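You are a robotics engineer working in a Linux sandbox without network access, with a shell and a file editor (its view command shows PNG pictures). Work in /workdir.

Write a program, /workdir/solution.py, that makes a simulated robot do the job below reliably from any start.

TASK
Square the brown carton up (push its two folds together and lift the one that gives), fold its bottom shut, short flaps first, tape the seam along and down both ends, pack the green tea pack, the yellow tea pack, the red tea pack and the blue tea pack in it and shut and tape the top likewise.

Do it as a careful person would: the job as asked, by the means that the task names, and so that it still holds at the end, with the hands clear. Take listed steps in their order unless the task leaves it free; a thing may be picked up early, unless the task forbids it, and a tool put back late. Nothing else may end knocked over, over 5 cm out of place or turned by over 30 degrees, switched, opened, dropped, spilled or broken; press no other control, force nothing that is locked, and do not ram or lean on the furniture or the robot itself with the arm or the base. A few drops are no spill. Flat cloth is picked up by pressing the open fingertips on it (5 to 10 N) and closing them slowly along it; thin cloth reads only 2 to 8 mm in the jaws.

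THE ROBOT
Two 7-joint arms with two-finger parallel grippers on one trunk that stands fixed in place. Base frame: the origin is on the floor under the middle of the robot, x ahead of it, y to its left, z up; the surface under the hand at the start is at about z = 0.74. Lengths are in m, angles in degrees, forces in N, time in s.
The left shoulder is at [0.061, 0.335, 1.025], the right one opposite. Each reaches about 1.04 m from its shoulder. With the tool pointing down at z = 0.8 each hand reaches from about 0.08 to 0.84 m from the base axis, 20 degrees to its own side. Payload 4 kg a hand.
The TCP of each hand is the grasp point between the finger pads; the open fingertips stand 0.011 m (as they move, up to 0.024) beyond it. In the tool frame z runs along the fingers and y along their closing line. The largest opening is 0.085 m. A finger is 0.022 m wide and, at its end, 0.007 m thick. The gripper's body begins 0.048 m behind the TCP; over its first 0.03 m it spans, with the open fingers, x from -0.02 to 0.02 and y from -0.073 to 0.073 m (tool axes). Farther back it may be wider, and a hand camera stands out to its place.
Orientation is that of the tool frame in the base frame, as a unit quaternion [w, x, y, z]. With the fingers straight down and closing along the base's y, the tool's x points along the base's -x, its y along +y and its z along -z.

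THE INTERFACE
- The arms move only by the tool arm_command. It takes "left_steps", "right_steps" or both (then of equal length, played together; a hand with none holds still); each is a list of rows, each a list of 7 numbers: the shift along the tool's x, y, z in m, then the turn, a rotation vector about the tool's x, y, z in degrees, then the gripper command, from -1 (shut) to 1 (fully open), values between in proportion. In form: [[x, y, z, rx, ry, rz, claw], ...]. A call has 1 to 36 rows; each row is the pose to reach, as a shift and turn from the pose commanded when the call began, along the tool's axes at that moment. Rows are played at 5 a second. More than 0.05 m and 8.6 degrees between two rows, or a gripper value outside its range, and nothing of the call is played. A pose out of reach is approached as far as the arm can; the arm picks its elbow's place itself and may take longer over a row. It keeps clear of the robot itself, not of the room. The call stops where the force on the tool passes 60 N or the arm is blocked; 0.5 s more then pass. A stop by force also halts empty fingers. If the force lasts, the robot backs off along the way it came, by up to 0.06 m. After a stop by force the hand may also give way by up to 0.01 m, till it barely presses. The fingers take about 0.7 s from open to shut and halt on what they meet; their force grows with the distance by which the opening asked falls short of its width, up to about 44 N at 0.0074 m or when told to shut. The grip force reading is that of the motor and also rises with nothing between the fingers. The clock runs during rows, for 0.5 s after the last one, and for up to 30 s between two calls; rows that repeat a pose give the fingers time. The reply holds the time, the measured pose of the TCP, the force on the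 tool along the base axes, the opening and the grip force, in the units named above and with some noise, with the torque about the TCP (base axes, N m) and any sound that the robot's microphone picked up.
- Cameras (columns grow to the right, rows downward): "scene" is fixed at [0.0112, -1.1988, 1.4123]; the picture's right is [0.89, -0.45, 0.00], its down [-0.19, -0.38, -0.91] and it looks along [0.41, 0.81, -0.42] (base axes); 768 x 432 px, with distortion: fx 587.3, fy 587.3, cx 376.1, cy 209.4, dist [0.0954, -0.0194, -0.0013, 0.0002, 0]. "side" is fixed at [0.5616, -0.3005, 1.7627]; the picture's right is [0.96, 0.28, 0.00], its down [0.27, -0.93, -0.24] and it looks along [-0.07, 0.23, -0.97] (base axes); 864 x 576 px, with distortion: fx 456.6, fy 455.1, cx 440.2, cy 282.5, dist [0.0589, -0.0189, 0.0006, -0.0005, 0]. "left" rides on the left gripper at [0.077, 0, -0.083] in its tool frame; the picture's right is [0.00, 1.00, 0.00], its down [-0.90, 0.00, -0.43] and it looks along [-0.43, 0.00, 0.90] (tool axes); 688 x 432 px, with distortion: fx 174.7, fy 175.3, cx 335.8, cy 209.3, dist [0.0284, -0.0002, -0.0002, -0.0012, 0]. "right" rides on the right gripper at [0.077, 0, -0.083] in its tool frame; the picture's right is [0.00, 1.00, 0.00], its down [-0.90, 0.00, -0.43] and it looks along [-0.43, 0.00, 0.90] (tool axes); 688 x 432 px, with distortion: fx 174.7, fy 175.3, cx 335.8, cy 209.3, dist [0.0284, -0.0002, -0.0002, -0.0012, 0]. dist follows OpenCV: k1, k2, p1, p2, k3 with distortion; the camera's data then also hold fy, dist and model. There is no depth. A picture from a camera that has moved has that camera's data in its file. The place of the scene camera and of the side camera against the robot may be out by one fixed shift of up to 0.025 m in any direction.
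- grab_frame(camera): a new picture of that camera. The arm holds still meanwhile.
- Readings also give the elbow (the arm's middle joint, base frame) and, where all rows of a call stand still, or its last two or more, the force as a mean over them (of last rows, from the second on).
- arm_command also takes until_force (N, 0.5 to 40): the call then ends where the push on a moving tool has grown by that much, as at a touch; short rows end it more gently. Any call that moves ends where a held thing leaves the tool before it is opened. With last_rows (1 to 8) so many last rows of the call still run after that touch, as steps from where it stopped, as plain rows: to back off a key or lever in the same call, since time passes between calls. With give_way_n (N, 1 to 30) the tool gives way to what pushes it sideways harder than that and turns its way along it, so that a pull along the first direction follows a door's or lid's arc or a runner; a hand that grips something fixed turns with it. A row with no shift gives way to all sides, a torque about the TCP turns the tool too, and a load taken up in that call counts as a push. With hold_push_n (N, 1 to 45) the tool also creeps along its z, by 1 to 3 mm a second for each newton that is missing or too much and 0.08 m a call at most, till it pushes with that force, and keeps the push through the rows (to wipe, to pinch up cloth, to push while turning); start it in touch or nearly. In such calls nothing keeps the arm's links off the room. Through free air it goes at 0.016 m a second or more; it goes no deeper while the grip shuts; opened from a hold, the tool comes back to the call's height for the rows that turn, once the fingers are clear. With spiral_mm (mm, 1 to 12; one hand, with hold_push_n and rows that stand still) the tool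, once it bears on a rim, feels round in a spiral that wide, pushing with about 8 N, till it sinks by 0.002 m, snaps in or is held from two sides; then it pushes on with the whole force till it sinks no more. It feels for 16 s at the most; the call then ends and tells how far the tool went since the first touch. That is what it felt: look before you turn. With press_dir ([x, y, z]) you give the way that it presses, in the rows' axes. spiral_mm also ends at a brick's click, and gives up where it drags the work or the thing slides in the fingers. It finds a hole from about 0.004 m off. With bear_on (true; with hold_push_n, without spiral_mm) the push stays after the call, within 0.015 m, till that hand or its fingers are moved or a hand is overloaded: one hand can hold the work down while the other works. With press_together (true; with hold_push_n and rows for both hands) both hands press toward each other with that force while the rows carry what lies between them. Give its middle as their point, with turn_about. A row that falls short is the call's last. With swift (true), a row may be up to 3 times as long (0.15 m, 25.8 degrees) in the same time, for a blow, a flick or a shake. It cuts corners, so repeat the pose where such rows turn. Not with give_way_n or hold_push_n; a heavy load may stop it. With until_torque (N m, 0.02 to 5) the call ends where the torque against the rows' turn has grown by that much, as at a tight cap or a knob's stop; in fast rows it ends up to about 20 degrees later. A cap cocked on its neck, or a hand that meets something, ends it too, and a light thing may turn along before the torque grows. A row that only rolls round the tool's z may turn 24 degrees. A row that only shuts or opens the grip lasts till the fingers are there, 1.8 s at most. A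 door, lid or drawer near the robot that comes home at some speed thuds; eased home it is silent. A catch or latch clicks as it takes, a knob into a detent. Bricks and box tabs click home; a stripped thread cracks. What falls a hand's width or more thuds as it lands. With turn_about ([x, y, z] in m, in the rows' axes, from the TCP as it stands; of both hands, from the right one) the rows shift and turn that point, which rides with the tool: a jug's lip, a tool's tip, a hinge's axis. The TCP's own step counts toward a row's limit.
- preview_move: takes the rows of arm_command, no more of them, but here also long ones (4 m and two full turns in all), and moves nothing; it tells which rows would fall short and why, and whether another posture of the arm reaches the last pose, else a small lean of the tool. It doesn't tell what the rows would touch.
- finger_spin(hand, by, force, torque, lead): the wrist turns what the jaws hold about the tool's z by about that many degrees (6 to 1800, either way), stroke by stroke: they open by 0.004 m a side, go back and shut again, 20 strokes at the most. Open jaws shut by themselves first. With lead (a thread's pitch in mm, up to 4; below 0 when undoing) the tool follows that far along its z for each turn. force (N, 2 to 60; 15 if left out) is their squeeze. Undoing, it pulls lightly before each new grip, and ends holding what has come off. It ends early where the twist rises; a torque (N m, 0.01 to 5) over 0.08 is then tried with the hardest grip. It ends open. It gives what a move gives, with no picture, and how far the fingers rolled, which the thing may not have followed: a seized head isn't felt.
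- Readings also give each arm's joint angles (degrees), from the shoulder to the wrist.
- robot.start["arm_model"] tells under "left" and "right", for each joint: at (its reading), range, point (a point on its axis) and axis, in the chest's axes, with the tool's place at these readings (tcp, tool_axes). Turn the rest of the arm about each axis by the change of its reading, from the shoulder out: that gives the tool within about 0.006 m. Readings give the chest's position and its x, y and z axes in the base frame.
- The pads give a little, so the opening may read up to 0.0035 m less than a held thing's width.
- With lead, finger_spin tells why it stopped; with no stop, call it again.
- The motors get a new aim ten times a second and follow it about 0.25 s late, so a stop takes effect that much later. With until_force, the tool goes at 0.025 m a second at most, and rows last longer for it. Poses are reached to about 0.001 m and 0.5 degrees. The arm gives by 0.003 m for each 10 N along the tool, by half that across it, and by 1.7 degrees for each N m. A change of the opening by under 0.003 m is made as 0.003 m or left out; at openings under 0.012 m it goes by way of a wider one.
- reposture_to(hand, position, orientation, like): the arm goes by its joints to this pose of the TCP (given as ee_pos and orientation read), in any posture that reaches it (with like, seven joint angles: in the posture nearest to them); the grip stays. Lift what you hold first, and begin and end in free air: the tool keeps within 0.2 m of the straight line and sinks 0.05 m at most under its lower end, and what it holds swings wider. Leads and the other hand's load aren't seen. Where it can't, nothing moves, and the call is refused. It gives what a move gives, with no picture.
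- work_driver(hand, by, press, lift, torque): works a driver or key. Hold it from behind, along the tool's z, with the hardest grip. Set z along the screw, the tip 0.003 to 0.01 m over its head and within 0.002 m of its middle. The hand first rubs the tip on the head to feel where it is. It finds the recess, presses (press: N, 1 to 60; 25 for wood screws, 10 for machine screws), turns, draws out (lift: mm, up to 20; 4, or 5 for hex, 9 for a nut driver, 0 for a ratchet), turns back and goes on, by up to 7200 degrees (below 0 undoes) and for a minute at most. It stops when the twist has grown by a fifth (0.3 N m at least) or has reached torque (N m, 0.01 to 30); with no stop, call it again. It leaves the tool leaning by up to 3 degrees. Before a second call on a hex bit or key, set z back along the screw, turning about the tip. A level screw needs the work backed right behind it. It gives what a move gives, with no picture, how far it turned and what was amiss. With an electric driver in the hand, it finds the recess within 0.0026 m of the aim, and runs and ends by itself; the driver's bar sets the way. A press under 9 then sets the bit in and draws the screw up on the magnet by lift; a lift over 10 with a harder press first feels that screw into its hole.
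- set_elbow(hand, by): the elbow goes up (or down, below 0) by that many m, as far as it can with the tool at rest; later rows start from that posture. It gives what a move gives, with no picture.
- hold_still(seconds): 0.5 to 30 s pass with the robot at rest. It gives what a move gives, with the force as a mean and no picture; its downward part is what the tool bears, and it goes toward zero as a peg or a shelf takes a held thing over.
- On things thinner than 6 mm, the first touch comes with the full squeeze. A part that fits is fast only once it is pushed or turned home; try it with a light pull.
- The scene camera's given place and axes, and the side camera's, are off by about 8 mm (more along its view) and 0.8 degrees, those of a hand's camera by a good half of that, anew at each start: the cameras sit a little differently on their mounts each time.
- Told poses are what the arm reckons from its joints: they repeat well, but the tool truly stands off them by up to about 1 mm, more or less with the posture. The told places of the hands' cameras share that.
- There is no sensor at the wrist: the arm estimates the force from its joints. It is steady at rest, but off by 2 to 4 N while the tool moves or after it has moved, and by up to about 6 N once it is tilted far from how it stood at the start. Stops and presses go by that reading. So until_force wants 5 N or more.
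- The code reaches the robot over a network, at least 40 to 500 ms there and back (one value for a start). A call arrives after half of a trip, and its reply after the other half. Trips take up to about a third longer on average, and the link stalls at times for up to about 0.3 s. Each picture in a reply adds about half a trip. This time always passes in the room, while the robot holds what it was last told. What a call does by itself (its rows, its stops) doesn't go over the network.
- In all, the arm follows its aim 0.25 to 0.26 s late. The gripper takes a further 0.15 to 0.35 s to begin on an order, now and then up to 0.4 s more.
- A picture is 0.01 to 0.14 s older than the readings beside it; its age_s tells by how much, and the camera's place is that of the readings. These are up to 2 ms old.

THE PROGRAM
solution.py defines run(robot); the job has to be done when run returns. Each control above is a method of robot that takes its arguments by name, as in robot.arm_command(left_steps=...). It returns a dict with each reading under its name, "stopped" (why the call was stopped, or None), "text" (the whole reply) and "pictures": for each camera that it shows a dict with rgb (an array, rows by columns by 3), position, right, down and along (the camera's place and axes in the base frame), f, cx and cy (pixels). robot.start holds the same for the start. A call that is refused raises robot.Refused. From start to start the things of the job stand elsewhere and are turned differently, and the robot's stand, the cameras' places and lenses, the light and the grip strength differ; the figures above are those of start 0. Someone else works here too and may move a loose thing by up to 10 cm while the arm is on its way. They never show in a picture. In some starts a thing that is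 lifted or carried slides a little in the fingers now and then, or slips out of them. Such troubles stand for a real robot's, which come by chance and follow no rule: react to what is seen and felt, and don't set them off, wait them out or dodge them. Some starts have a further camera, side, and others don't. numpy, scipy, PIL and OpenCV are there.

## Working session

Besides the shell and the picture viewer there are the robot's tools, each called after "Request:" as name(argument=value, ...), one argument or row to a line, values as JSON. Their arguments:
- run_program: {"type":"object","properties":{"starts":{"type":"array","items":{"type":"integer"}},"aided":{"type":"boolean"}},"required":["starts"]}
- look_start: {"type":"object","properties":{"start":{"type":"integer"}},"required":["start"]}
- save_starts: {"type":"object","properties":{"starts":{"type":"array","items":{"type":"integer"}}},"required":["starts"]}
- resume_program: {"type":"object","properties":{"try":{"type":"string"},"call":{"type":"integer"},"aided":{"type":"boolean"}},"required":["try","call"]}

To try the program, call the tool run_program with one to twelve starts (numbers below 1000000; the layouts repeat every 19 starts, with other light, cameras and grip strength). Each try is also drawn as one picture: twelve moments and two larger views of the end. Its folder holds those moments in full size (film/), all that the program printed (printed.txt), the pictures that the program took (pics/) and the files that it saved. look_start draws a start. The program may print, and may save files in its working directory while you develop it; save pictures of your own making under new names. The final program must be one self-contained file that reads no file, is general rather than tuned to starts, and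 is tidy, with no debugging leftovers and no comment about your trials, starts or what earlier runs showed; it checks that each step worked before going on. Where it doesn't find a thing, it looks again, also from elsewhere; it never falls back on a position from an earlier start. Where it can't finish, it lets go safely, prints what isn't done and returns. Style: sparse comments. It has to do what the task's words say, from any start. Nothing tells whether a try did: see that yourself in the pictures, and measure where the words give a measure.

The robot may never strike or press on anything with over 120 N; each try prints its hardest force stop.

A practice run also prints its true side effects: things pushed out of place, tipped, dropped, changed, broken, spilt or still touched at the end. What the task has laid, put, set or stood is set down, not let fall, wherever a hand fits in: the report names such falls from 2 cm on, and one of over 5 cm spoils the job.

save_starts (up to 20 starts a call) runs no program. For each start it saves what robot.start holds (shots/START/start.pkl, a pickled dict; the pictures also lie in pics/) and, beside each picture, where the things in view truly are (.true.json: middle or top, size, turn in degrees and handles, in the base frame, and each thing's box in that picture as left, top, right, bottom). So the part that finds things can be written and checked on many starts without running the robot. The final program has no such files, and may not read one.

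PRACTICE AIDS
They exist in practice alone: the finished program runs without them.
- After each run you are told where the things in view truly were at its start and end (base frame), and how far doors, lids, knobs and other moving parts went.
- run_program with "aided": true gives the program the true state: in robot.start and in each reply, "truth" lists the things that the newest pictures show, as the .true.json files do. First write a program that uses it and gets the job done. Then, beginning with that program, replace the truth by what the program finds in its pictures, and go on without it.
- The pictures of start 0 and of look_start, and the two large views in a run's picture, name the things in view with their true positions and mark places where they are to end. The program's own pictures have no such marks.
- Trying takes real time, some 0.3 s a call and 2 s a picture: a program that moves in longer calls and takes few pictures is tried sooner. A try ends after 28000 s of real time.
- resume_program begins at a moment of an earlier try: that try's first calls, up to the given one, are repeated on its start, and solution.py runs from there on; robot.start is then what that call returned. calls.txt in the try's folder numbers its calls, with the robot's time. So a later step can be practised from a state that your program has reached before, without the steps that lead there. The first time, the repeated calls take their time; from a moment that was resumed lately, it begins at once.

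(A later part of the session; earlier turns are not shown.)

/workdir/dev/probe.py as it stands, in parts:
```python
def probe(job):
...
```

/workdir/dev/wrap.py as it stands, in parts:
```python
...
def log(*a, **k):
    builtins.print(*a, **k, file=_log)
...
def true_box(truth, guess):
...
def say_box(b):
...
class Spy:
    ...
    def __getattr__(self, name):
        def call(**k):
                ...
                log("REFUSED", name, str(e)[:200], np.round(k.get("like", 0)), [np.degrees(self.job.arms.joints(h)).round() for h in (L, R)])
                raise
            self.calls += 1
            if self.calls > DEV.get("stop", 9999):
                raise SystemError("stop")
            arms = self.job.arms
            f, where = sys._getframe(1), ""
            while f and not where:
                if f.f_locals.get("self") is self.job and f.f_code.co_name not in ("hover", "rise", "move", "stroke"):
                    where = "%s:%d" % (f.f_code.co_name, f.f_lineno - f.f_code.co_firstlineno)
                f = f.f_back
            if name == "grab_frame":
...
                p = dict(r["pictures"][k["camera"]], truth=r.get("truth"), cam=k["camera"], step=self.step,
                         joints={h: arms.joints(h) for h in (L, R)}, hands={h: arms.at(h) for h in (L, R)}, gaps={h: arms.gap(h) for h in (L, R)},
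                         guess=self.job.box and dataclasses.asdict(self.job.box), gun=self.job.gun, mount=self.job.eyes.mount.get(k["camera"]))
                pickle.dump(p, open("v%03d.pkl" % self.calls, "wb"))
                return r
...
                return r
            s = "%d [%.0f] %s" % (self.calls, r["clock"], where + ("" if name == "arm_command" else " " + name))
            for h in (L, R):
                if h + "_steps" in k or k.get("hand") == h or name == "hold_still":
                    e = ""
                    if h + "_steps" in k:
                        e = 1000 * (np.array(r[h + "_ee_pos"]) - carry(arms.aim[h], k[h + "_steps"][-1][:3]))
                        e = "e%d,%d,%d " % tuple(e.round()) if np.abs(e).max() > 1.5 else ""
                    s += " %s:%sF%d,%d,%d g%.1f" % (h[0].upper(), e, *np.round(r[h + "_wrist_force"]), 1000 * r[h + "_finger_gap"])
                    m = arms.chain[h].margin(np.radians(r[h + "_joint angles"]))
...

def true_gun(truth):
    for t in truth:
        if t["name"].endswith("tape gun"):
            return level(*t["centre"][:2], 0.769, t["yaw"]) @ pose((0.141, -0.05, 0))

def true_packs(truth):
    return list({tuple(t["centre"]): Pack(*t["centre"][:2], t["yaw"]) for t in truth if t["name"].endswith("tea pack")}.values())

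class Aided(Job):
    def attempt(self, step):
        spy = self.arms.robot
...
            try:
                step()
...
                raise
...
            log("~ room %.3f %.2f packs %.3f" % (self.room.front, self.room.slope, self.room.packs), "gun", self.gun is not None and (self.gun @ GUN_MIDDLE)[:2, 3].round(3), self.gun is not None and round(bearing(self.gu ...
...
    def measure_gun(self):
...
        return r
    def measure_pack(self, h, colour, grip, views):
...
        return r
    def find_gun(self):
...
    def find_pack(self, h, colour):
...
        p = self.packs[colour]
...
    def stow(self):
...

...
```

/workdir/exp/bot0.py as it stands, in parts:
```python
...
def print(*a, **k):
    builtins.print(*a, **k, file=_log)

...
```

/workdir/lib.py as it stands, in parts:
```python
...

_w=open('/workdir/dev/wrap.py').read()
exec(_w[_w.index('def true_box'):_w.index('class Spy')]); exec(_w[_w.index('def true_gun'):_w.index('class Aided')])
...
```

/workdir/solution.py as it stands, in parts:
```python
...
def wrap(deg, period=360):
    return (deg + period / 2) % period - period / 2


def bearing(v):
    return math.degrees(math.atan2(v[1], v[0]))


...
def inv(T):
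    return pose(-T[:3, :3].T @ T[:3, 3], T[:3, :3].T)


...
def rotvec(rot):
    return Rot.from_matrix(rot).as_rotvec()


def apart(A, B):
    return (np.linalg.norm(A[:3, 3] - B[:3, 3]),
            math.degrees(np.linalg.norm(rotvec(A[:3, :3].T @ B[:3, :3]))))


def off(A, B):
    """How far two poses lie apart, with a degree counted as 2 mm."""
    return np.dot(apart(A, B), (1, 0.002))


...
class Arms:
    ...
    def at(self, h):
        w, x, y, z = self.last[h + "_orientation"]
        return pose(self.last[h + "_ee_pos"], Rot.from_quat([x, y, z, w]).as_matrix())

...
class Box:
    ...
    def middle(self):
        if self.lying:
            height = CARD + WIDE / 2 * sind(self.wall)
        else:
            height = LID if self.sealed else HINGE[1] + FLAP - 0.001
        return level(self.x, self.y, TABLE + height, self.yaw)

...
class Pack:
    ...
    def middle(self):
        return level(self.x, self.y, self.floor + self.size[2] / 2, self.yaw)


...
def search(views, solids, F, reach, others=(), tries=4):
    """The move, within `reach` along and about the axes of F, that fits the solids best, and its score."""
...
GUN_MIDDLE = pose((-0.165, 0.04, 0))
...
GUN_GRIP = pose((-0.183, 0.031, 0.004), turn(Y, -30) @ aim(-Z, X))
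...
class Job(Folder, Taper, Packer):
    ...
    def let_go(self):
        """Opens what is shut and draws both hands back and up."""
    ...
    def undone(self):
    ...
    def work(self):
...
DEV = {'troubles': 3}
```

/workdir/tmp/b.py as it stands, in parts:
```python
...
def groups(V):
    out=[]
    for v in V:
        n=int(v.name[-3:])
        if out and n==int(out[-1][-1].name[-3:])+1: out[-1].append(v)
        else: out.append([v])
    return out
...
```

```bash
cd /workdir && ls src && python3 - <<'E'
s=open('dev/wrap.py').read()
a=s.index("class TrueRoom"); b=s.index("def true_gun"); s=s[:a]+s[b:]
a=s.index("class Aided")
s=s[:a]+'''class Aided(Job):
    def attempt(self, step):
        spy = self.arms.robot
        pickle.dump(freeze(self), open("state%03d.pkl" % spy.calls, "wb"))
        spy.step = "%d %s" % (spy.steps, step.__name__)
        if spy.steps > DEV.get("last", 999) or DEV.get("until") and eval(DEV["until"], dict(job=self, box=self.box, step=step.__name__)):
            raise SystemError("last")
        spy.steps += 1
        log("==", spy.step, "call", spy.calls, "cpu %.0f" % time.process_time())
        def noted():
            try:
                step()
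            except Trouble as t:
                log("!!", step.__name__, t)
                spy.troubles += 1
                if spy.troubles > DEV.get("troubles", 99):
                    raise SystemError("troubles")
                raise
        noted.__name__ = step.__name__
        Job.attempt(self, noted)
        if step == self.survey and self.room:
            log("~ room %.3f %.2f packs %.3f" % (self.room.front, self.room.slope, self.room.packs), "gun", self.gun is not None and (self.gun @ GUN_MIDDLE)[:2, 3].round(3), self.gun is not None and round(bearing(self.gun[:, 0])),
                *["%s %.2f,%.2f" % (c[0], p.x, p.y) for c, p in self.packs.items()])
    def measure_gun(self):
        r = Job.measure_gun(self)
        log("~ held gun", r, "%.2f" % LAST[0], (1000 * (self.gun_grip - GUN_GRIP)[:3, 3]).round(1), np.degrees(rotvec((self.gun_grip @ inv(GUN_GRIP))[:3, :3])).round(1))
        return r
    def measure_pack(self, h, colour, grip, views):
        r = Job.measure_pack(self, h, colour, grip, views)
        log("~ held pack", colour, "%.2f" % LAST[0], (1000 * (r - grip)[:3, 3]).round(1), np.degrees(rotvec((r @ inv(grip))[:3, :3])).round(1))
        return r
    def find_gun(self):
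        Job.find_gun(self)
        t = true_gun(SPY[0].truth)
        log("~ gun %.2f" % LAST[0], "" if t is None else "err %.1fmm %.1f" % tuple(np.multiply(apart(t @ GUN_MIDDLE, self.gun @ GUN_MIDDLE), (1000, 1))))
    def find_pack(self, h, colour):
        Job.find_pack(self, h, colour)
        p = self.packs[colour]
        t = min(true_packs(SPY[0].truth), key=lambda q: math.hypot(q.x - p.x, q.y - p.y), default=None)
        log("~ pack", colour, "%.2f" % LAST[0], "" if t is None else "err %.1fmm %.1f" % (1000 * math.hypot(t.x - p.x, t.y - p.y), wrap(p.yaw - t.yaw, 180)))
    def stow(self):
        Job.stow(self)
        log("~ stowed %.2f" % LAST[0])

LAST, SPY = [0], [None]
def spied(name, after):
    plain = globals()[name]
    def f(*a, **k):
        r = plain(*a, **k)
        after(r, *a)
        return r
    globals()[name] = f
def note_box(r, views, *a):
    b, t = r[0], true_box(SPY[0].truth, r[0])
    E = None if t is None else inv(t.middle()) @ b.middle()
    log("~ box %.2f" % r[1], say_box(b), "LS"[b.sealed] if b.lying else "", "" if t is None else "err %.1f %.1f y%.1f w%.1f" % (*1000 * E[:2, 3], bearing(E[:, 0]), b.wall - t.wall))
spied("search", lambda r, *a: LAST.__setitem__(0, r[1]))
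spied("fit_shape", note_box)
spied("tape_shown", lambda r, *a: log("~ tape", "".join(".#"[x] for x in r)))
spied("sweep_pack", lambda r, v, c, *a: log("~ sweep", c, "%.2f" % r[1]))
spied("sweep_gun", lambda r, *a: log("~ sweep gun %.2f" % r[1]))

def plain(v):
    if dataclasses.is_dataclass(v) or isinstance(v, Room):
        return {"class": type(v).__name__, "vars": plain(vars(v))}
    return {k: plain(x) for k, x in v.items()} if isinstance(v, dict) else v
def alive(v):
    if isinstance(v, dict) and "class" in v:
        o = object.__new__(globals()[v["class"]]); vars(o).update(alive(v["vars"]))
        return o
    return {k: alive(x) for k, x in v.items()} if isinstance(v, dict) else v
def freeze(job):
    spy = job.arms.robot
    return dict(d=plain({k: v for k, v in vars(job).items() if k not in ("arms", "eyes")}), aim=job.arms.aim, opening=job.arms.opening,
                mount=job.eyes.mount, model=spy.start["arm_model"], calls=spy.calls, steps=spy.steps)

def run(robot):
    state = pickle.loads(base64.b64decode(DEV["state"])) if DEV.get("state") else None
    spy = SPY[0] = Spy(robot, state["calls"] if state else 0)
    spy.steps, spy.troubles, spy.step = state["steps"] if state else 0, 0, "99 probe"
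    if state:
        spy.start["arm_model"] = state["model"]
    job = spy.job = Aided(spy)
    if state:
        vars(job).update(alive(state["d"]))
        job.eyes.mount, job.arms.aim, job.arms.opening = state["mount"], state["aim"], state["opening"]
        if max(off(job.arms.at(h), T) for h, T in state["aim"].items()) > 0.02:
            return log("DIVERGED")
    try:
        if DEV.get("probe"):
            job.tries = 0
            probe(job)
        else:
            job.work()
            job.let_go()
        log("END", job.undone())
    except SystemError as e:
        log("STOP", e)
    except Exception:
        log("CRASH", traceback.format_exc()[-700:])
'''
s=s.replace('''                self.truth += r.get("truth") or []
''','''                self.truth = self.truth + (r.get("truth") or [])
''').replace('''            s = "%d [%.0f] %s" %''','''            self.truth = []
            if name == "hold_still" and k["seconds"] < 1 and "heard" not in r["text"]:
                return r
            s = "%d [%.0f] %s" %''').replace('''            if "thud" in r["text"] and DEV.get("aid"):
                raise SystemError("thud")
''','').replace('("hover", "rise", "move")','("hover", "rise", "move", "stroke")')
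open('dev/wrap.py','w').write(s)
open('mk','w').write('''#!/usr/bin/env python3
"""./mk [last=N] [until=expr] [troubles=N] [run=44_start9 call=N] [probe=file]   or   ./mk final"""
import sys,glob,base64,pickle,py_compile,os
os.chdir('/workdir')
parts='base kin arms box cam shapes fit eyes room see bench folder taper packer job'.split()
src=''.join(open(f'src/{p}.py').read() for p in parts)
if sys.argv[1:]!=['final']:
    dev={k:(v if k in('run','until','probe') else eval(v)) for k,v in (a.split('=',1) for a in sys.argv[1:])}
    if 'run' in dev:
        d=glob.glob(f"runs/0*{dev['run']}")[0]
        dev['state']=base64.b64encode(open(f"{d}/state{dev['call']:03d}.pkl",'rb').read()).decode(); print('resume',d,'call',dev['call'])
    if dev.get('probe'): src+=open(f"dev/{dev['probe']}.py").read()
    src+=open('dev/wrap.py').read()+f'\\nDEV = {dev!r}\\n'
open('solution.py','w').write(src); py_compile.compile('solution.py',doraise=True)
''')
open('sm','w').write('''#!/usr/bin/env python3
"""./sm [run]: summary of a batch"""
import sys,glob,re,os
os.chdir('/workdir')
n='%03d'%int(sys.argv[1]) if sys.argv[1:] else sorted(glob.glob('runs/*'))[-1][5:8]
for d in sorted(glob.glob(f'runs/{n}_*')):
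    t=open(d+'/log.txt').read(); ls=t.split('\\n')
    print(d,' '.join(l.split()[2].replace('turn_','')[:4] for l in ls if l.startswith('==')),'| repost',t.count('reposture_to'),'cpu',(re.findall(r'cpu (\\d+)',t) or [0])[-1])
    f=lambda p:[float(x) for x in re.findall(p,t)] or [0]
    print('   min score box %.2f pack %.2f gun %.2f heldgun %.2f heldpack %.2f stowed %.2f sweep %.2f'%tuple(min(f(p)) for p in (r'~ box (\\S+)',r'~ pack \\w+ (\\S+)',r'~ gun (\\S+)',r'held gun True (\\S+)',r'held pack \\w+ (\\S+)',r'stowed (\\S+)',r'sweep \\w+ (\\S+)')),*re.findall(r'~ tape (\\S+)',t))
    call=''
    for i,l in enumerate(ls):
        if l[:1].isdigit(): call=l.split()[0]
        m=re.search(r'err (-?[\\d.]+)(?:mm)? (-?[\\d.]+)',l); h=re.search(r'held.*?\\[(.*?)\\] \\[(.*?)\\]',l)
        if l.startswith(('!!','END','STOP','REFUSED','DIVERGED','~ room')) or re.search('thud|passed its limit|blocked|out of reach',l) or m and max(abs(float(x)) for x in m.groups())>3 or h and max(abs(float(x)) for x in ' '.join(h.groups()).split())>4:
            print('  ',call,re.sub(r'\\| [^>]*','',l)[:170])
        if l.startswith('CRASH'): print('\\n'.join(ls[i:]))
''')
E
chmod +x sm
python3 -m pyflakes --version 2>/dev/null; ./mk troubles=3 && wc -l solution.py
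```

```text
arms.py
base.py
bench.py
box.py
cam.py
eyes.py
fit.py
folder.py
job.py
kin.py
packer.py
room.py
see.py
shapes.py
taper.py
1811 solution.py
```

Request:
run_program(
  starts=[16],
  aided=true,
)

```text
start 16: the program ran to its end; ended at 331 s after 179 calls; force stops 0; side effects: none; picture: runs/044_start16/film.png
truly, at the start (base frame, m): brown carton middle [0.39, -0.14, 0.742], turned -86.0 degrees; tea pack middle [0.247, 0.161, 0.78], turned -179.0 degrees; brown carton inside top [0.346, -0.143, 0.813], turned -86.0 degrees; tea pack middle [0.561, 0.134, 0.78], turned -102.0 degrees; tea pack middle [0.245, 0.012, 0.78], turned -16.0 degrees; tea pack middle [0.381, 0.081, 0.78], turned 77.0 degrees; brown carton left wall middle [0.388, -0.11, 0.748], turned to 2.0 degrees (shut 90.0, open 0.0); brown carton left top flap middle [0.47, -0.103, 0.748], turned to 0.0 degrees (shut 90.0, open 0.0); brown carton front top flap middle [0.477, -0.133, 0.742], turned to 0.0 degrees (shut 90.0, open 0.0); brown carton back wall middle [0.401, -0.279, 0.751], turned to 178.0 degrees (shut 90.0, open 0.0); brown carton back top flap middle [0.487, -0.272, 0.751], turned to 0.0 degrees (shut 90.0, open 0.0); brown carton left bottom flap middle [0.306, -0.116, 0.748], turned to 0.0 degrees (shut 90.0, open 0.0); brown carton front bottom flap middle [0.304, -0.146, 0.742], turned to 0.0 degrees (shut 90.0, open 0.0); brown carton right wall middle [0.404, -0.309, 0.744], turned to 2.0 degrees (shut 90.0, open 0.0); brown carton right top flap middle [0.486, -0.303, 0.744], turned to -0.0 degrees (shut 90.0, open 0.0); brown carton back bottom flap middle [0.315, -0.286, 0.751], turned to 0.0 degrees (shut 90.0, open 0.0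)
truly, at the end (base frame, m): brown carton middle [0.362, -0.135, 0.861], turned -152.0 degrees; tea pack middle [0.247, 0.161, 0.78], turned -179.0 degrees; brown carton inside top [0.396, -0.198, 0.906], turned -152.0 degrees; tea pack middle [0.561, 0.134, 0.78], turned -102.0 degrees; tea pack middle [0.245, 0.012, 0.78], turned -16.0 degrees; tea pack middle [0.381, 0.081, 0.78], turned 77.0 degrees; brown carton right bottom flap middle [0.338, -0.229, 0.908], turned to 90.0 degrees (shut 90.0, open 0.0); brown carton back bottom flap middle [0.413, -0.23, 0.912], turned to 90.3 degrees (shut 90.0, open 0.0); brown carton front bottom flap middle [0.379, -0.166, 0.912], turned to 90.3 degrees (shut 90.0, open 0.0); brown carton left bottom flap middle [0.455, -0.166, 0.908], turned to 90.0 degrees (shut 90.0, open 0.0); brown carton right wall middle [0.307, -0.246, 0.861], turned to 89.9 degrees (shut 90.0, open 0.0); brown carton back wall middle [0.43, -0.261, 0.861], turned to 90.1 degrees (shut 90.0, open 0.0); brown carton left wall middle [0.486, -0.15, 0.861], turned to 89.9 degrees (shut 90.0, open 0.0); brown carton right top flap middle [0.307, -0.246, 0.779], turned to 1.3 degrees (shut 90.0, open 0.0); brown carton back top flap middle [0.43, -0.26, 0.775], turned to 1.2 degrees (shut 90.0, open 0.0); brown carton front top flap middle [0.362, -0.135, 0.775], turned to 0.2 degrees (shut 90.0, open 0.0)
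truly, parts that move: brown carton left wall turns from 90 (shut) to 0 (open) degrees: 2 at the start, 2 to 135 on the way, 89.9 at the end; brown carton left top flap turns from 90 (shut) to 0 (open) degrees: 0 at the start, 0 to 0 on the way, -0 at the end; brown carton front top flap turns from 90 (shut) to 0 (open) degrees: 0 at the start, -1.8 to 1.5 on the way, 0.2 at the end; brown carton back wall turns from 90 (shut) to 0 (open) degrees: 178 at the start, 45 to 178 on the way, 90.1 at the end; brown carton back top flap turns from 90 (shut) to 0 (open) degrees: 0 at the start, -0.4 to 4 on the way, 1.2 at the end; brown carton left bottom flap turns from 90 (shut) to 0 (open) degrees: 0 at the start, 0 to 90 on the way, 90 at the end; brown carton front bottom flap turns from 90 (shut) to 0 (open) degrees: 0 at the start, -0.1 to 90.3 on the way, 90.3 at the end; brown carton right wall turns from 90 (shut) to 0 (open) degrees: 2 at the start, 2 to 135 on the way, 89.9 at the end
tape: the tape did not stick all along
tape: stopped in row 2 (left hand): the arm was blocked (hand on the other arm); the commanded pose is now the measured one
tape: stopped in row 2 (left hand): the arm was blocked (hand on the other arm); the commanded pose is now the measured one
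```

```bash
cd /workdir && ./sm
```

```text
runs/044_start16 surv lay_ open squa roll fold leng tape tape tape tape | repost 4 cpu 35
   min score box 0.32 pack 0.00 gun 0.49 heldgun 0.40 heldpack 0.00 stowed 0.00 sweep 0.33 ##########.#####
   19 ~ room 0.218 -0.08 packs -0.028 gun [ 0.431 -0.523] 9 g 0.25,0.16 y 0.56,0.13 r 0.25,0.01 b 0.38,0.08
   107 ~ held gun True 0.40 [-3.1  2.2  2.1] [-0.  -6.6  0.8]
   110 ~ held gun True 0.51 [-1.9  1.5 -2. ] [-0.  -8.3  1.1]
   117 ~ held gun True 0.50 [-4.3  2.3 -2.8] [-0.1 -8.1  0.2]
   131 ~ held gun True 0.48 [-1.7  1.4 -3.2] [-0.  -7.3  1. ]
   140 ~ held gun True 0.51 [-1.3  1.8 -2.6] [-0.  -6.7  1.1]
   143 ~ held gun True 0.51 [-2.6  2.  -3.7] [ -0.1 -11.9   0.6]
   155 !! tape the tape did not stick all along
   163 163 [314] tape:15 L:e26,5,32 F0,-1,-1 g75.2 >stopped in row 2 (left hand): the arm was blocked (hand on the other arm); the commanded pose is now the measured one
   163 !! tape stopped in row 2 (left hand): the arm was blocked (hand on the other arm); the commanded pose is now the measured one
   171 171 [323] tape:15 L:e19,1,52 F-2,0,-1 g74.9 >left hand out of reach, approached as far as the arm can: row 2 (row 2: the arm would meet the other arm; short by 0.014 m an
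   171 !! tape stopped in row 2 (left hand): the arm was blocked (hand on the other arm); the commanded pose is now the measured one
   179 179 [331] tape:15 L:e14,1,36 F12,11,36 g74.9 >left hand out of reach, approached as far as the arm can: row 2 (row 2: the arm would meet the other arm; short by 0.003 m a
   179 !! tape a pose was out of reach
   179 STOP troubles
```

```bash
cd /workdir && ls && wc -l src/* && cat mk && cat src/job.py
```

```text
__pycache__
dev
exp
last
lg
lib.py
mk
mont.py
old_src
pics
py
runs
shots
sm
solution.py
src
start0
summ.py
tmp
  148 src/arms.py
  109 src/base.py
   96 src/bench.py
   68 src/box.py
   71 src/cam.py
   64 src/eyes.py
   81 src/fit.py
  189 src/folder.py
   78 src/job.py
  133 src/kin.py
  155 src/packer.py
   51 src/room.py
   85 src/see.py
   93 src/shapes.py
  182 src/taper.py
 1603 total
#!/usr/bin/env python3
"""./mk [last=N] [until=expr] [troubles=N] [run=44_start9 call=N] [probe=file]   or   ./mk final"""
import sys,glob,base64,pickle,py_compile,os
os.chdir('/workdir')
parts='base kin arms box cam shapes fit eyes room see bench folder taper packer job'.split()
src=''.join(open(f'src/{p}.py').read() for p in parts)
if sys.argv[1:]!=['final']:
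    dev={k:(v if k in('run','until','probe') else eval(v)) for k,v in (a.split('=',1) for a in sys.argv[1:])}
    if 'run' in dev:
        d=glob.glob(f"runs/0*{dev['run']}")[0]
        dev['state']=base64.b64encode(open(f"{d}/state{dev['call']:03d}.pkl",'rb').read()).decode(); print('resume',d,'call',dev['call'])
    if dev.get('probe'): src+=open(f"dev/{dev['probe']}.py").read()
    src+=open('dev/wrap.py').read()+f'\nDEV = {dev!r}\n'
open('solution.py','w').write(src); py_compile.compile('solution.py',doraise=True)


class Job(Folder, Taper, Packer):
    def survey(self):
        views = self.look_around(OUTLOOKS, -0.04 * self.tries)
        self.eyes.calibrate(views)
        self.box, score = sweep_box(views, self.earlier, (0.15, 0.25), 45)
        missing = ["the carton"] * bool(score < BOX_SEEN)
        for colour in COLOURS:
            self.packs[colour], score = sweep_pack(views, colour)
            missing += [f"the {colour} tea pack"] * bool(score < PACK_SEEN)
        if missing:
            raise Trouble("not to be seen: " + ", ".join(missing))
        gun, score = sweep_gun(views, GUN_RESTS[:1])
        self.gun, self.earlier = gun if score > GUN_SEEN else None, self.box
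        self.room = Room(views, self.packs.values(), self.arms.chain[R].points[1])

    def next_step(self):
        box, room = self.box, self.room
        if room is None:
            return self.survey
        if box.lying:
            if box.wall < 20 and not box.near(room.flat_place(), 0.03 if box.wall < 6 else 0.07, 10):
                return self.lay_out
            return self.open_up if box.wall < 6 else self.square_up if box.wall < 80 else self.roll
        if box.taped and box.sealed:
            return None
        if min(box.flaps[2:]) > 20 and not box.taped:
            if not box.near(room.tape_place(), 0.03, 7):
                return self.turn_lengthwise
            return self.seek_gun if self.gun is None else self.tape
        if not box.near(room.work_place(), 0.12, 25):
            return self.turn_crosswise
        if box.taped:
            return self.roll
        return self.stow if box.sealed and not all(map(self.packed, COLOURS)) else self.fold

    def let_go(self):
        """Opens what is shut and draws both hands back and up."""
        arms = self.arms
        with contextlib.suppress(Trouble):
            arms.grip({h: min(OPEN, max(arms.opening[h], arms.gap(h) + 0.02)) for h in (L, R)})
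            arms.move({h: T @ pose(-0.05 * Z * (T[2, 3] < self.high() - 0.01)) for h, T in arms.aim.items()}, 0.08)
        with contextlib.suppress(Trouble):
            self.rise()

    def undone(self):
        box = self.box
        folded = min(box.flaps[2:]) > 20
        done = {"squaring the carton": box.wall > 80, "folding its bottom": box.sealed or folded,
                "taping its bottom": box.sealed or box.taped}
        done |= {f"packing the {colour} tea pack": self.packed(colour) for colour in COLOURS}
        done |= {"folding its top": box.sealed and folded, "taping its top": box.sealed and box.taped}
        return [name for name in done if not done[name]]

    def attempt(self, step):
        try:
            step()
        except (Trouble, self.arms.robot.Refused) as trouble:
            print(f"{step.__name__}: {trouble}")
            self.let_go()

    def work(self):
        counts = collections.Counter()
        while step := self.next_step():
            stage = step, len(self.undone())
            self.tries = counts[stage]
            if self.tries >= (10 if step == self.stow else 5):
                break
            counts[stage] += 1
            self.attempt(step)


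def run(robot):
    job = Job(robot)
    job.work()
    job.let_go()
    print("Not done: " + ", ".join(job.undone()) if job.undone() else "The carton is packed and taped.")
```

```bash
cd /workdir && cat src/taper.py
```

```text
GUN_GRIP = pose((-0.183, 0.031, 0.004), turn(Y, -30) @ aim(-Z, X))
END, TOP = HALF[0] + CARD / 2 + ROLLER, LID + ROLLER

# The roller's x, y and z by the seam, whose x points away from the robot; the gun's lean; its push along x and z.
READY = (0.03, -0.13, 0.035, 25, 0, 0)
TO_FAR_END = [READY, (0.06, -0.11, 0.085, 15, 0, 0), (0.1, 0, 0.09, 10, 0, 0), (END + 0.015, 0, 0.08, 5, 0, 0),
              (END + 0.012, 0, 0.002, -6, 0, 0)]
UP_FAR_END = [(END, 0, 0.002, -6, -9, 0), (END, 0, 0.046, -6, -9, 0), (END + 0.004, 0, 0.048, -6, 0, 0),
              (END + 0.003, 0, TOP + 0.013, -4, 0, 0), (0.092, 0, TOP + 0.011, -2, 0, 0)]
FAR_HALF = [(0.092, 0, TOP, -2, 0, -5), (0.045, 0, TOP, -6, 0, -5), (0, 0, TOP, -10, 0, -5)]
NEAR_HALF = [(-0.04, 0, TOP, 15, 0, -5), (-0.08, 0, TOP, 40, 0, -8), (-0.097, 0, TOP, 44, 0, -8),
             (-0.1, 0, TOP + 0.005, 46, 0, 0)]
TO_NEAR_END = [(-END - 0.007, 0, TOP + 0.003, 46, 0, 0), (-END - 0.006, 0, 0.047, 46, 0, 0)]
DOWN_NEAR_END = [(-END, 0, 0.046, 46, 10.5, 0), (-END, 0, 0, 46, 11.5, 0)]
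CUT = [(-END, 0, 0, 25, 5, 0), (-END - 0.02, 0, 0.005, 28, 0, 0), (-END - 0.02, -0.13, 0.03, 25, 0, 0), READY]


def taping(row, grip):
    """The tool pose for a row; the hand goes as far beyond it as arm and jaws give under the push."""
    *roller, lean, push_x, push_z = row
    T = pose(roller, turn(Y, -lean) @ np.column_stack([-Z, X, -Y])) @ grip
    force = vec(push_x, 0, push_z)
    return pose(T[:3, 3] + 0.001 * force, turn(Y, 4.2 * np.cross(roller - T[:3, 3], force)[1]) @ T[:3, :3])


class Taper(Bench):
    """The steps with the tape gun."""

    gun_grip = GUN_GRIP

    def seam(self):
        return self.box.middle() @ level(0, 0, 0, 180)

    def along_seam(self, rows):
        return [self.seam() @ taping(row, self.gun_grip) for row in rows]

    def seek_gun(self):
        for shift in (0, -0.1):
            gun, score = sweep_gun(self.look_around(shift=shift), GUN_RESTS, self.things("gun"))
            if score > GUN_SEEN:
                self.gun = gun
                return
        raise Trouble("the tape gun is not to be seen")

    def find_gun(self):
        views, others = self.eyes.look(R), self.things("gun")
        gun, score = fit_gun(views, self.gun, others=others)
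        if score < 1.5 * GUN_SEEN:
            gun, score = fit_gun(views, self.gun, 0.12, 30, others)
        self.gun = gun if score > GUN_SEEN else None
        if self.gun is None:
            raise Trouble("the tape gun is not where it was")

    def gun_way(self):
        """From where the gun lies to where it is held ready."""
        rest, ready = self.gun @ self.gun_grip, self.along_seam([READY])[0]
        lift = shifted(rest, 0.1 * Z)
        return [rest, lift, pose((0.38, ready[1, 3] - 0.06, TABLE + 0.22), blend(lift, ready, 0.6)[:3, :3]), ready]

    def take_gun(self, plan):
        """Grips the gun at the start of the way that `plan` gives."""
        arms = self.arms
        for _ in range(4):
            before, way = self.gun, plan()
            back = way[0] @ pose(-0.12 * Z)
            arms.begin({R: [arms.above(R, back, self.high()), back] + way}, {R: 0.06})
            arms.move({R: back})
            self.find_gun()
            if off(before, self.gun) < 0.03:
                break
        way = plan()
        arms.move({R: [way[0] @ pose(-0.05 * Z), way[0]]}, 0.15)
        arms.grip({R: 0})
        if not 0.017 < arms.gap(R) < 0.036:
            raise Trouble("the fingers missed the tape gun")
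        return way

    def measure_gun(self):
        """Looks how the gun sits in the fingers; true if it is still there."""
        if self.arms.gap(R) < 0.012:
            return False
        views, tool = self.eyes.look(R), self.arms.at(R)
        gun = tool @ inv(self.gun_grip)
        for reach in ((0.01, 0.001, 0.005, 0, 4, 1), (0.12, 0, 0.02, 0, 50, 0)):
            M, score = search(views, gun_solids(gun), pose(tool[:3, 3], gun[:3, :3]), reach)
            if score > GUN_SEEN:
                self.gun_grip = inv(M @ gun) @ tool
                break
        return True

    def check_gun(self):
        if not self.measure_gun():
            raise Trouble("the tape gun slipped out of the fingers")
        if off(self.gun_grip, GUN_GRIP) > 0.025:
            raise Trouble("the tape gun slid in the fingers")

    def lay_gun(self):
        arms = self.arms
        if self.measure_gun():
            rest, *way = self.gun_way()
            gun = arms.aim[R] @ inv(self.gun_grip)
            if (inv(self.seam()) @ gun)[1, 3] > -0.12:
                clear = shifted(arms.aim[R], max(0, self.high() - 0.06 - gun[2, 3]) * Z)
                arms.move({R: [clear, raised(way[-1], clear[2, 3])]}, slack=0.05)
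            arms.move({R: way[::-1] + [shifted(rest, 0.04 * Z)]}, slack=0.05)
        if not self.measure_gun():
            self.gun = None
            return
        rest = self.gun @ self.gun_grip
        arms.move({R: shifted(rest, 0.01 * Z)})
        arms.move({R: shifted(rest, -0.003 * Z)}, until_force=7)
        arms.grip({R: 0.06})
        arms.move({R: rest @ pose(-0.08 * Z)})

    def stroke(self, rows, speed):
        way = [self.arms.aim[R]] + self.along_seam(rows)
        for i, T in enumerate(way[1:], 1):
            self.arms.move({R: T}, speed, 20)
            if self.arms.gap(R) > 0.0285:
                self.arms.move({R: way[i - 1::-1]}, speed, 20)
                raise Trouble("the gun's roller caught")
            if self.arms.gap(R) < 0.012:
                raise Trouble("the tape gun slipped out of the fingers")

    def tape(self):
        """Runs one strip up the far end, along the seam and down the near end."""
        arms = self.arms

        def hold(z):
            return self.seam() @ tool_at((-0.07, 0, LID + z), leaning(-X, 12, -1), (0.011, 0, tip(0.075)))

        def brace(z, out=0.0):
            return self.seam() @ tool_at((0.02, 0.045 + out, LID + z), leaning(Y, 45), (-0.011, 0, tip(0.075)))

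        def plan():
            strip = TO_FAR_END + UP_FAR_END + FAR_HALF + NEAR_HALF + TO_NEAR_END + DOWN_NEAR_END + CUT
            return self.gun_way() + self.along_seam(strip) + self.gun_way()[::-1]

        self.approach(lambda: {L: [hold(0), hold(0.05), brace(0.05, 0.06), brace(0)]}, {L: 0.075})
        arms.move({L: hold(0.06)})
        arms.move({L: hold(-0.018)}, 0.05)
        self.gun_grip = GUN_GRIP
        self.take_gun(plan)
        try:
            arms.move({R: self.gun_way()[1:]})
            self.check_gun()
            arms.move({R: self.along_seam(TO_FAR_END)})
            self.check_gun()
            self.stroke(UP_FAR_END, 0.04)
            self.check_gun()
            self.stroke(FAR_HALF, 0.05)
            arms.move({L: hold(0.03)}, 0.06)
            arms.move({L: [shifted(hold(0.05), 0.14 * self.seam()[:3, 1]), brace(0.05, 0.1)]})
            self.stroke(NEAR_HALF, 0.05)
            arms.move({L: [brace(0.05), brace(0.01)]})
            arms.move({L: brace(-0.014)}, 0.04)
            self.check_gun()
            self.stroke(TO_NEAR_END + DOWN_NEAR_END, 0.035)
            arms.move({R: self.along_seam(CUT)}, 0.08, 20)
            self.expect(flaps=SHUT)
        except Trouble:
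            arms.move({R: shifted(arms.aim[R], 0.02 * unit(arms.at(R)[:3, 3] - arms.aim[R][:3, 3] + 0.002 * Z))})
            raise
        finally:
            self.rise(L)
            self.lay_gun()
        self.rise(R)
        self.inspect()

    def inspect(self):
        B = self.box.middle()
        self.arms.begin({L: [B @ pose((-0.12, -0.05, LID + 0.09), aim((0, 0.3, -1), -X))],
                         R: [B @ pose((0.12, 0.05, LID + 0.09), aim((0, -0.2, -1), X))]}, {L: OPEN, R: OPEN})
        views = self.eyes.look()
        self.rise()
        if not self.match_box(views, 0.15, 15) or min(self.box.flaps[2:]) < 75:
            raise Trouble("the flaps did not stay shut")
        if not all(tape_shown(views, self.box.but(flaps=SHUT))):
            raise Trouble("the tape did not stick all along")
        self.box = self.earlier = self.box.but(flaps=SHUT, wall=90, taped=True)
```

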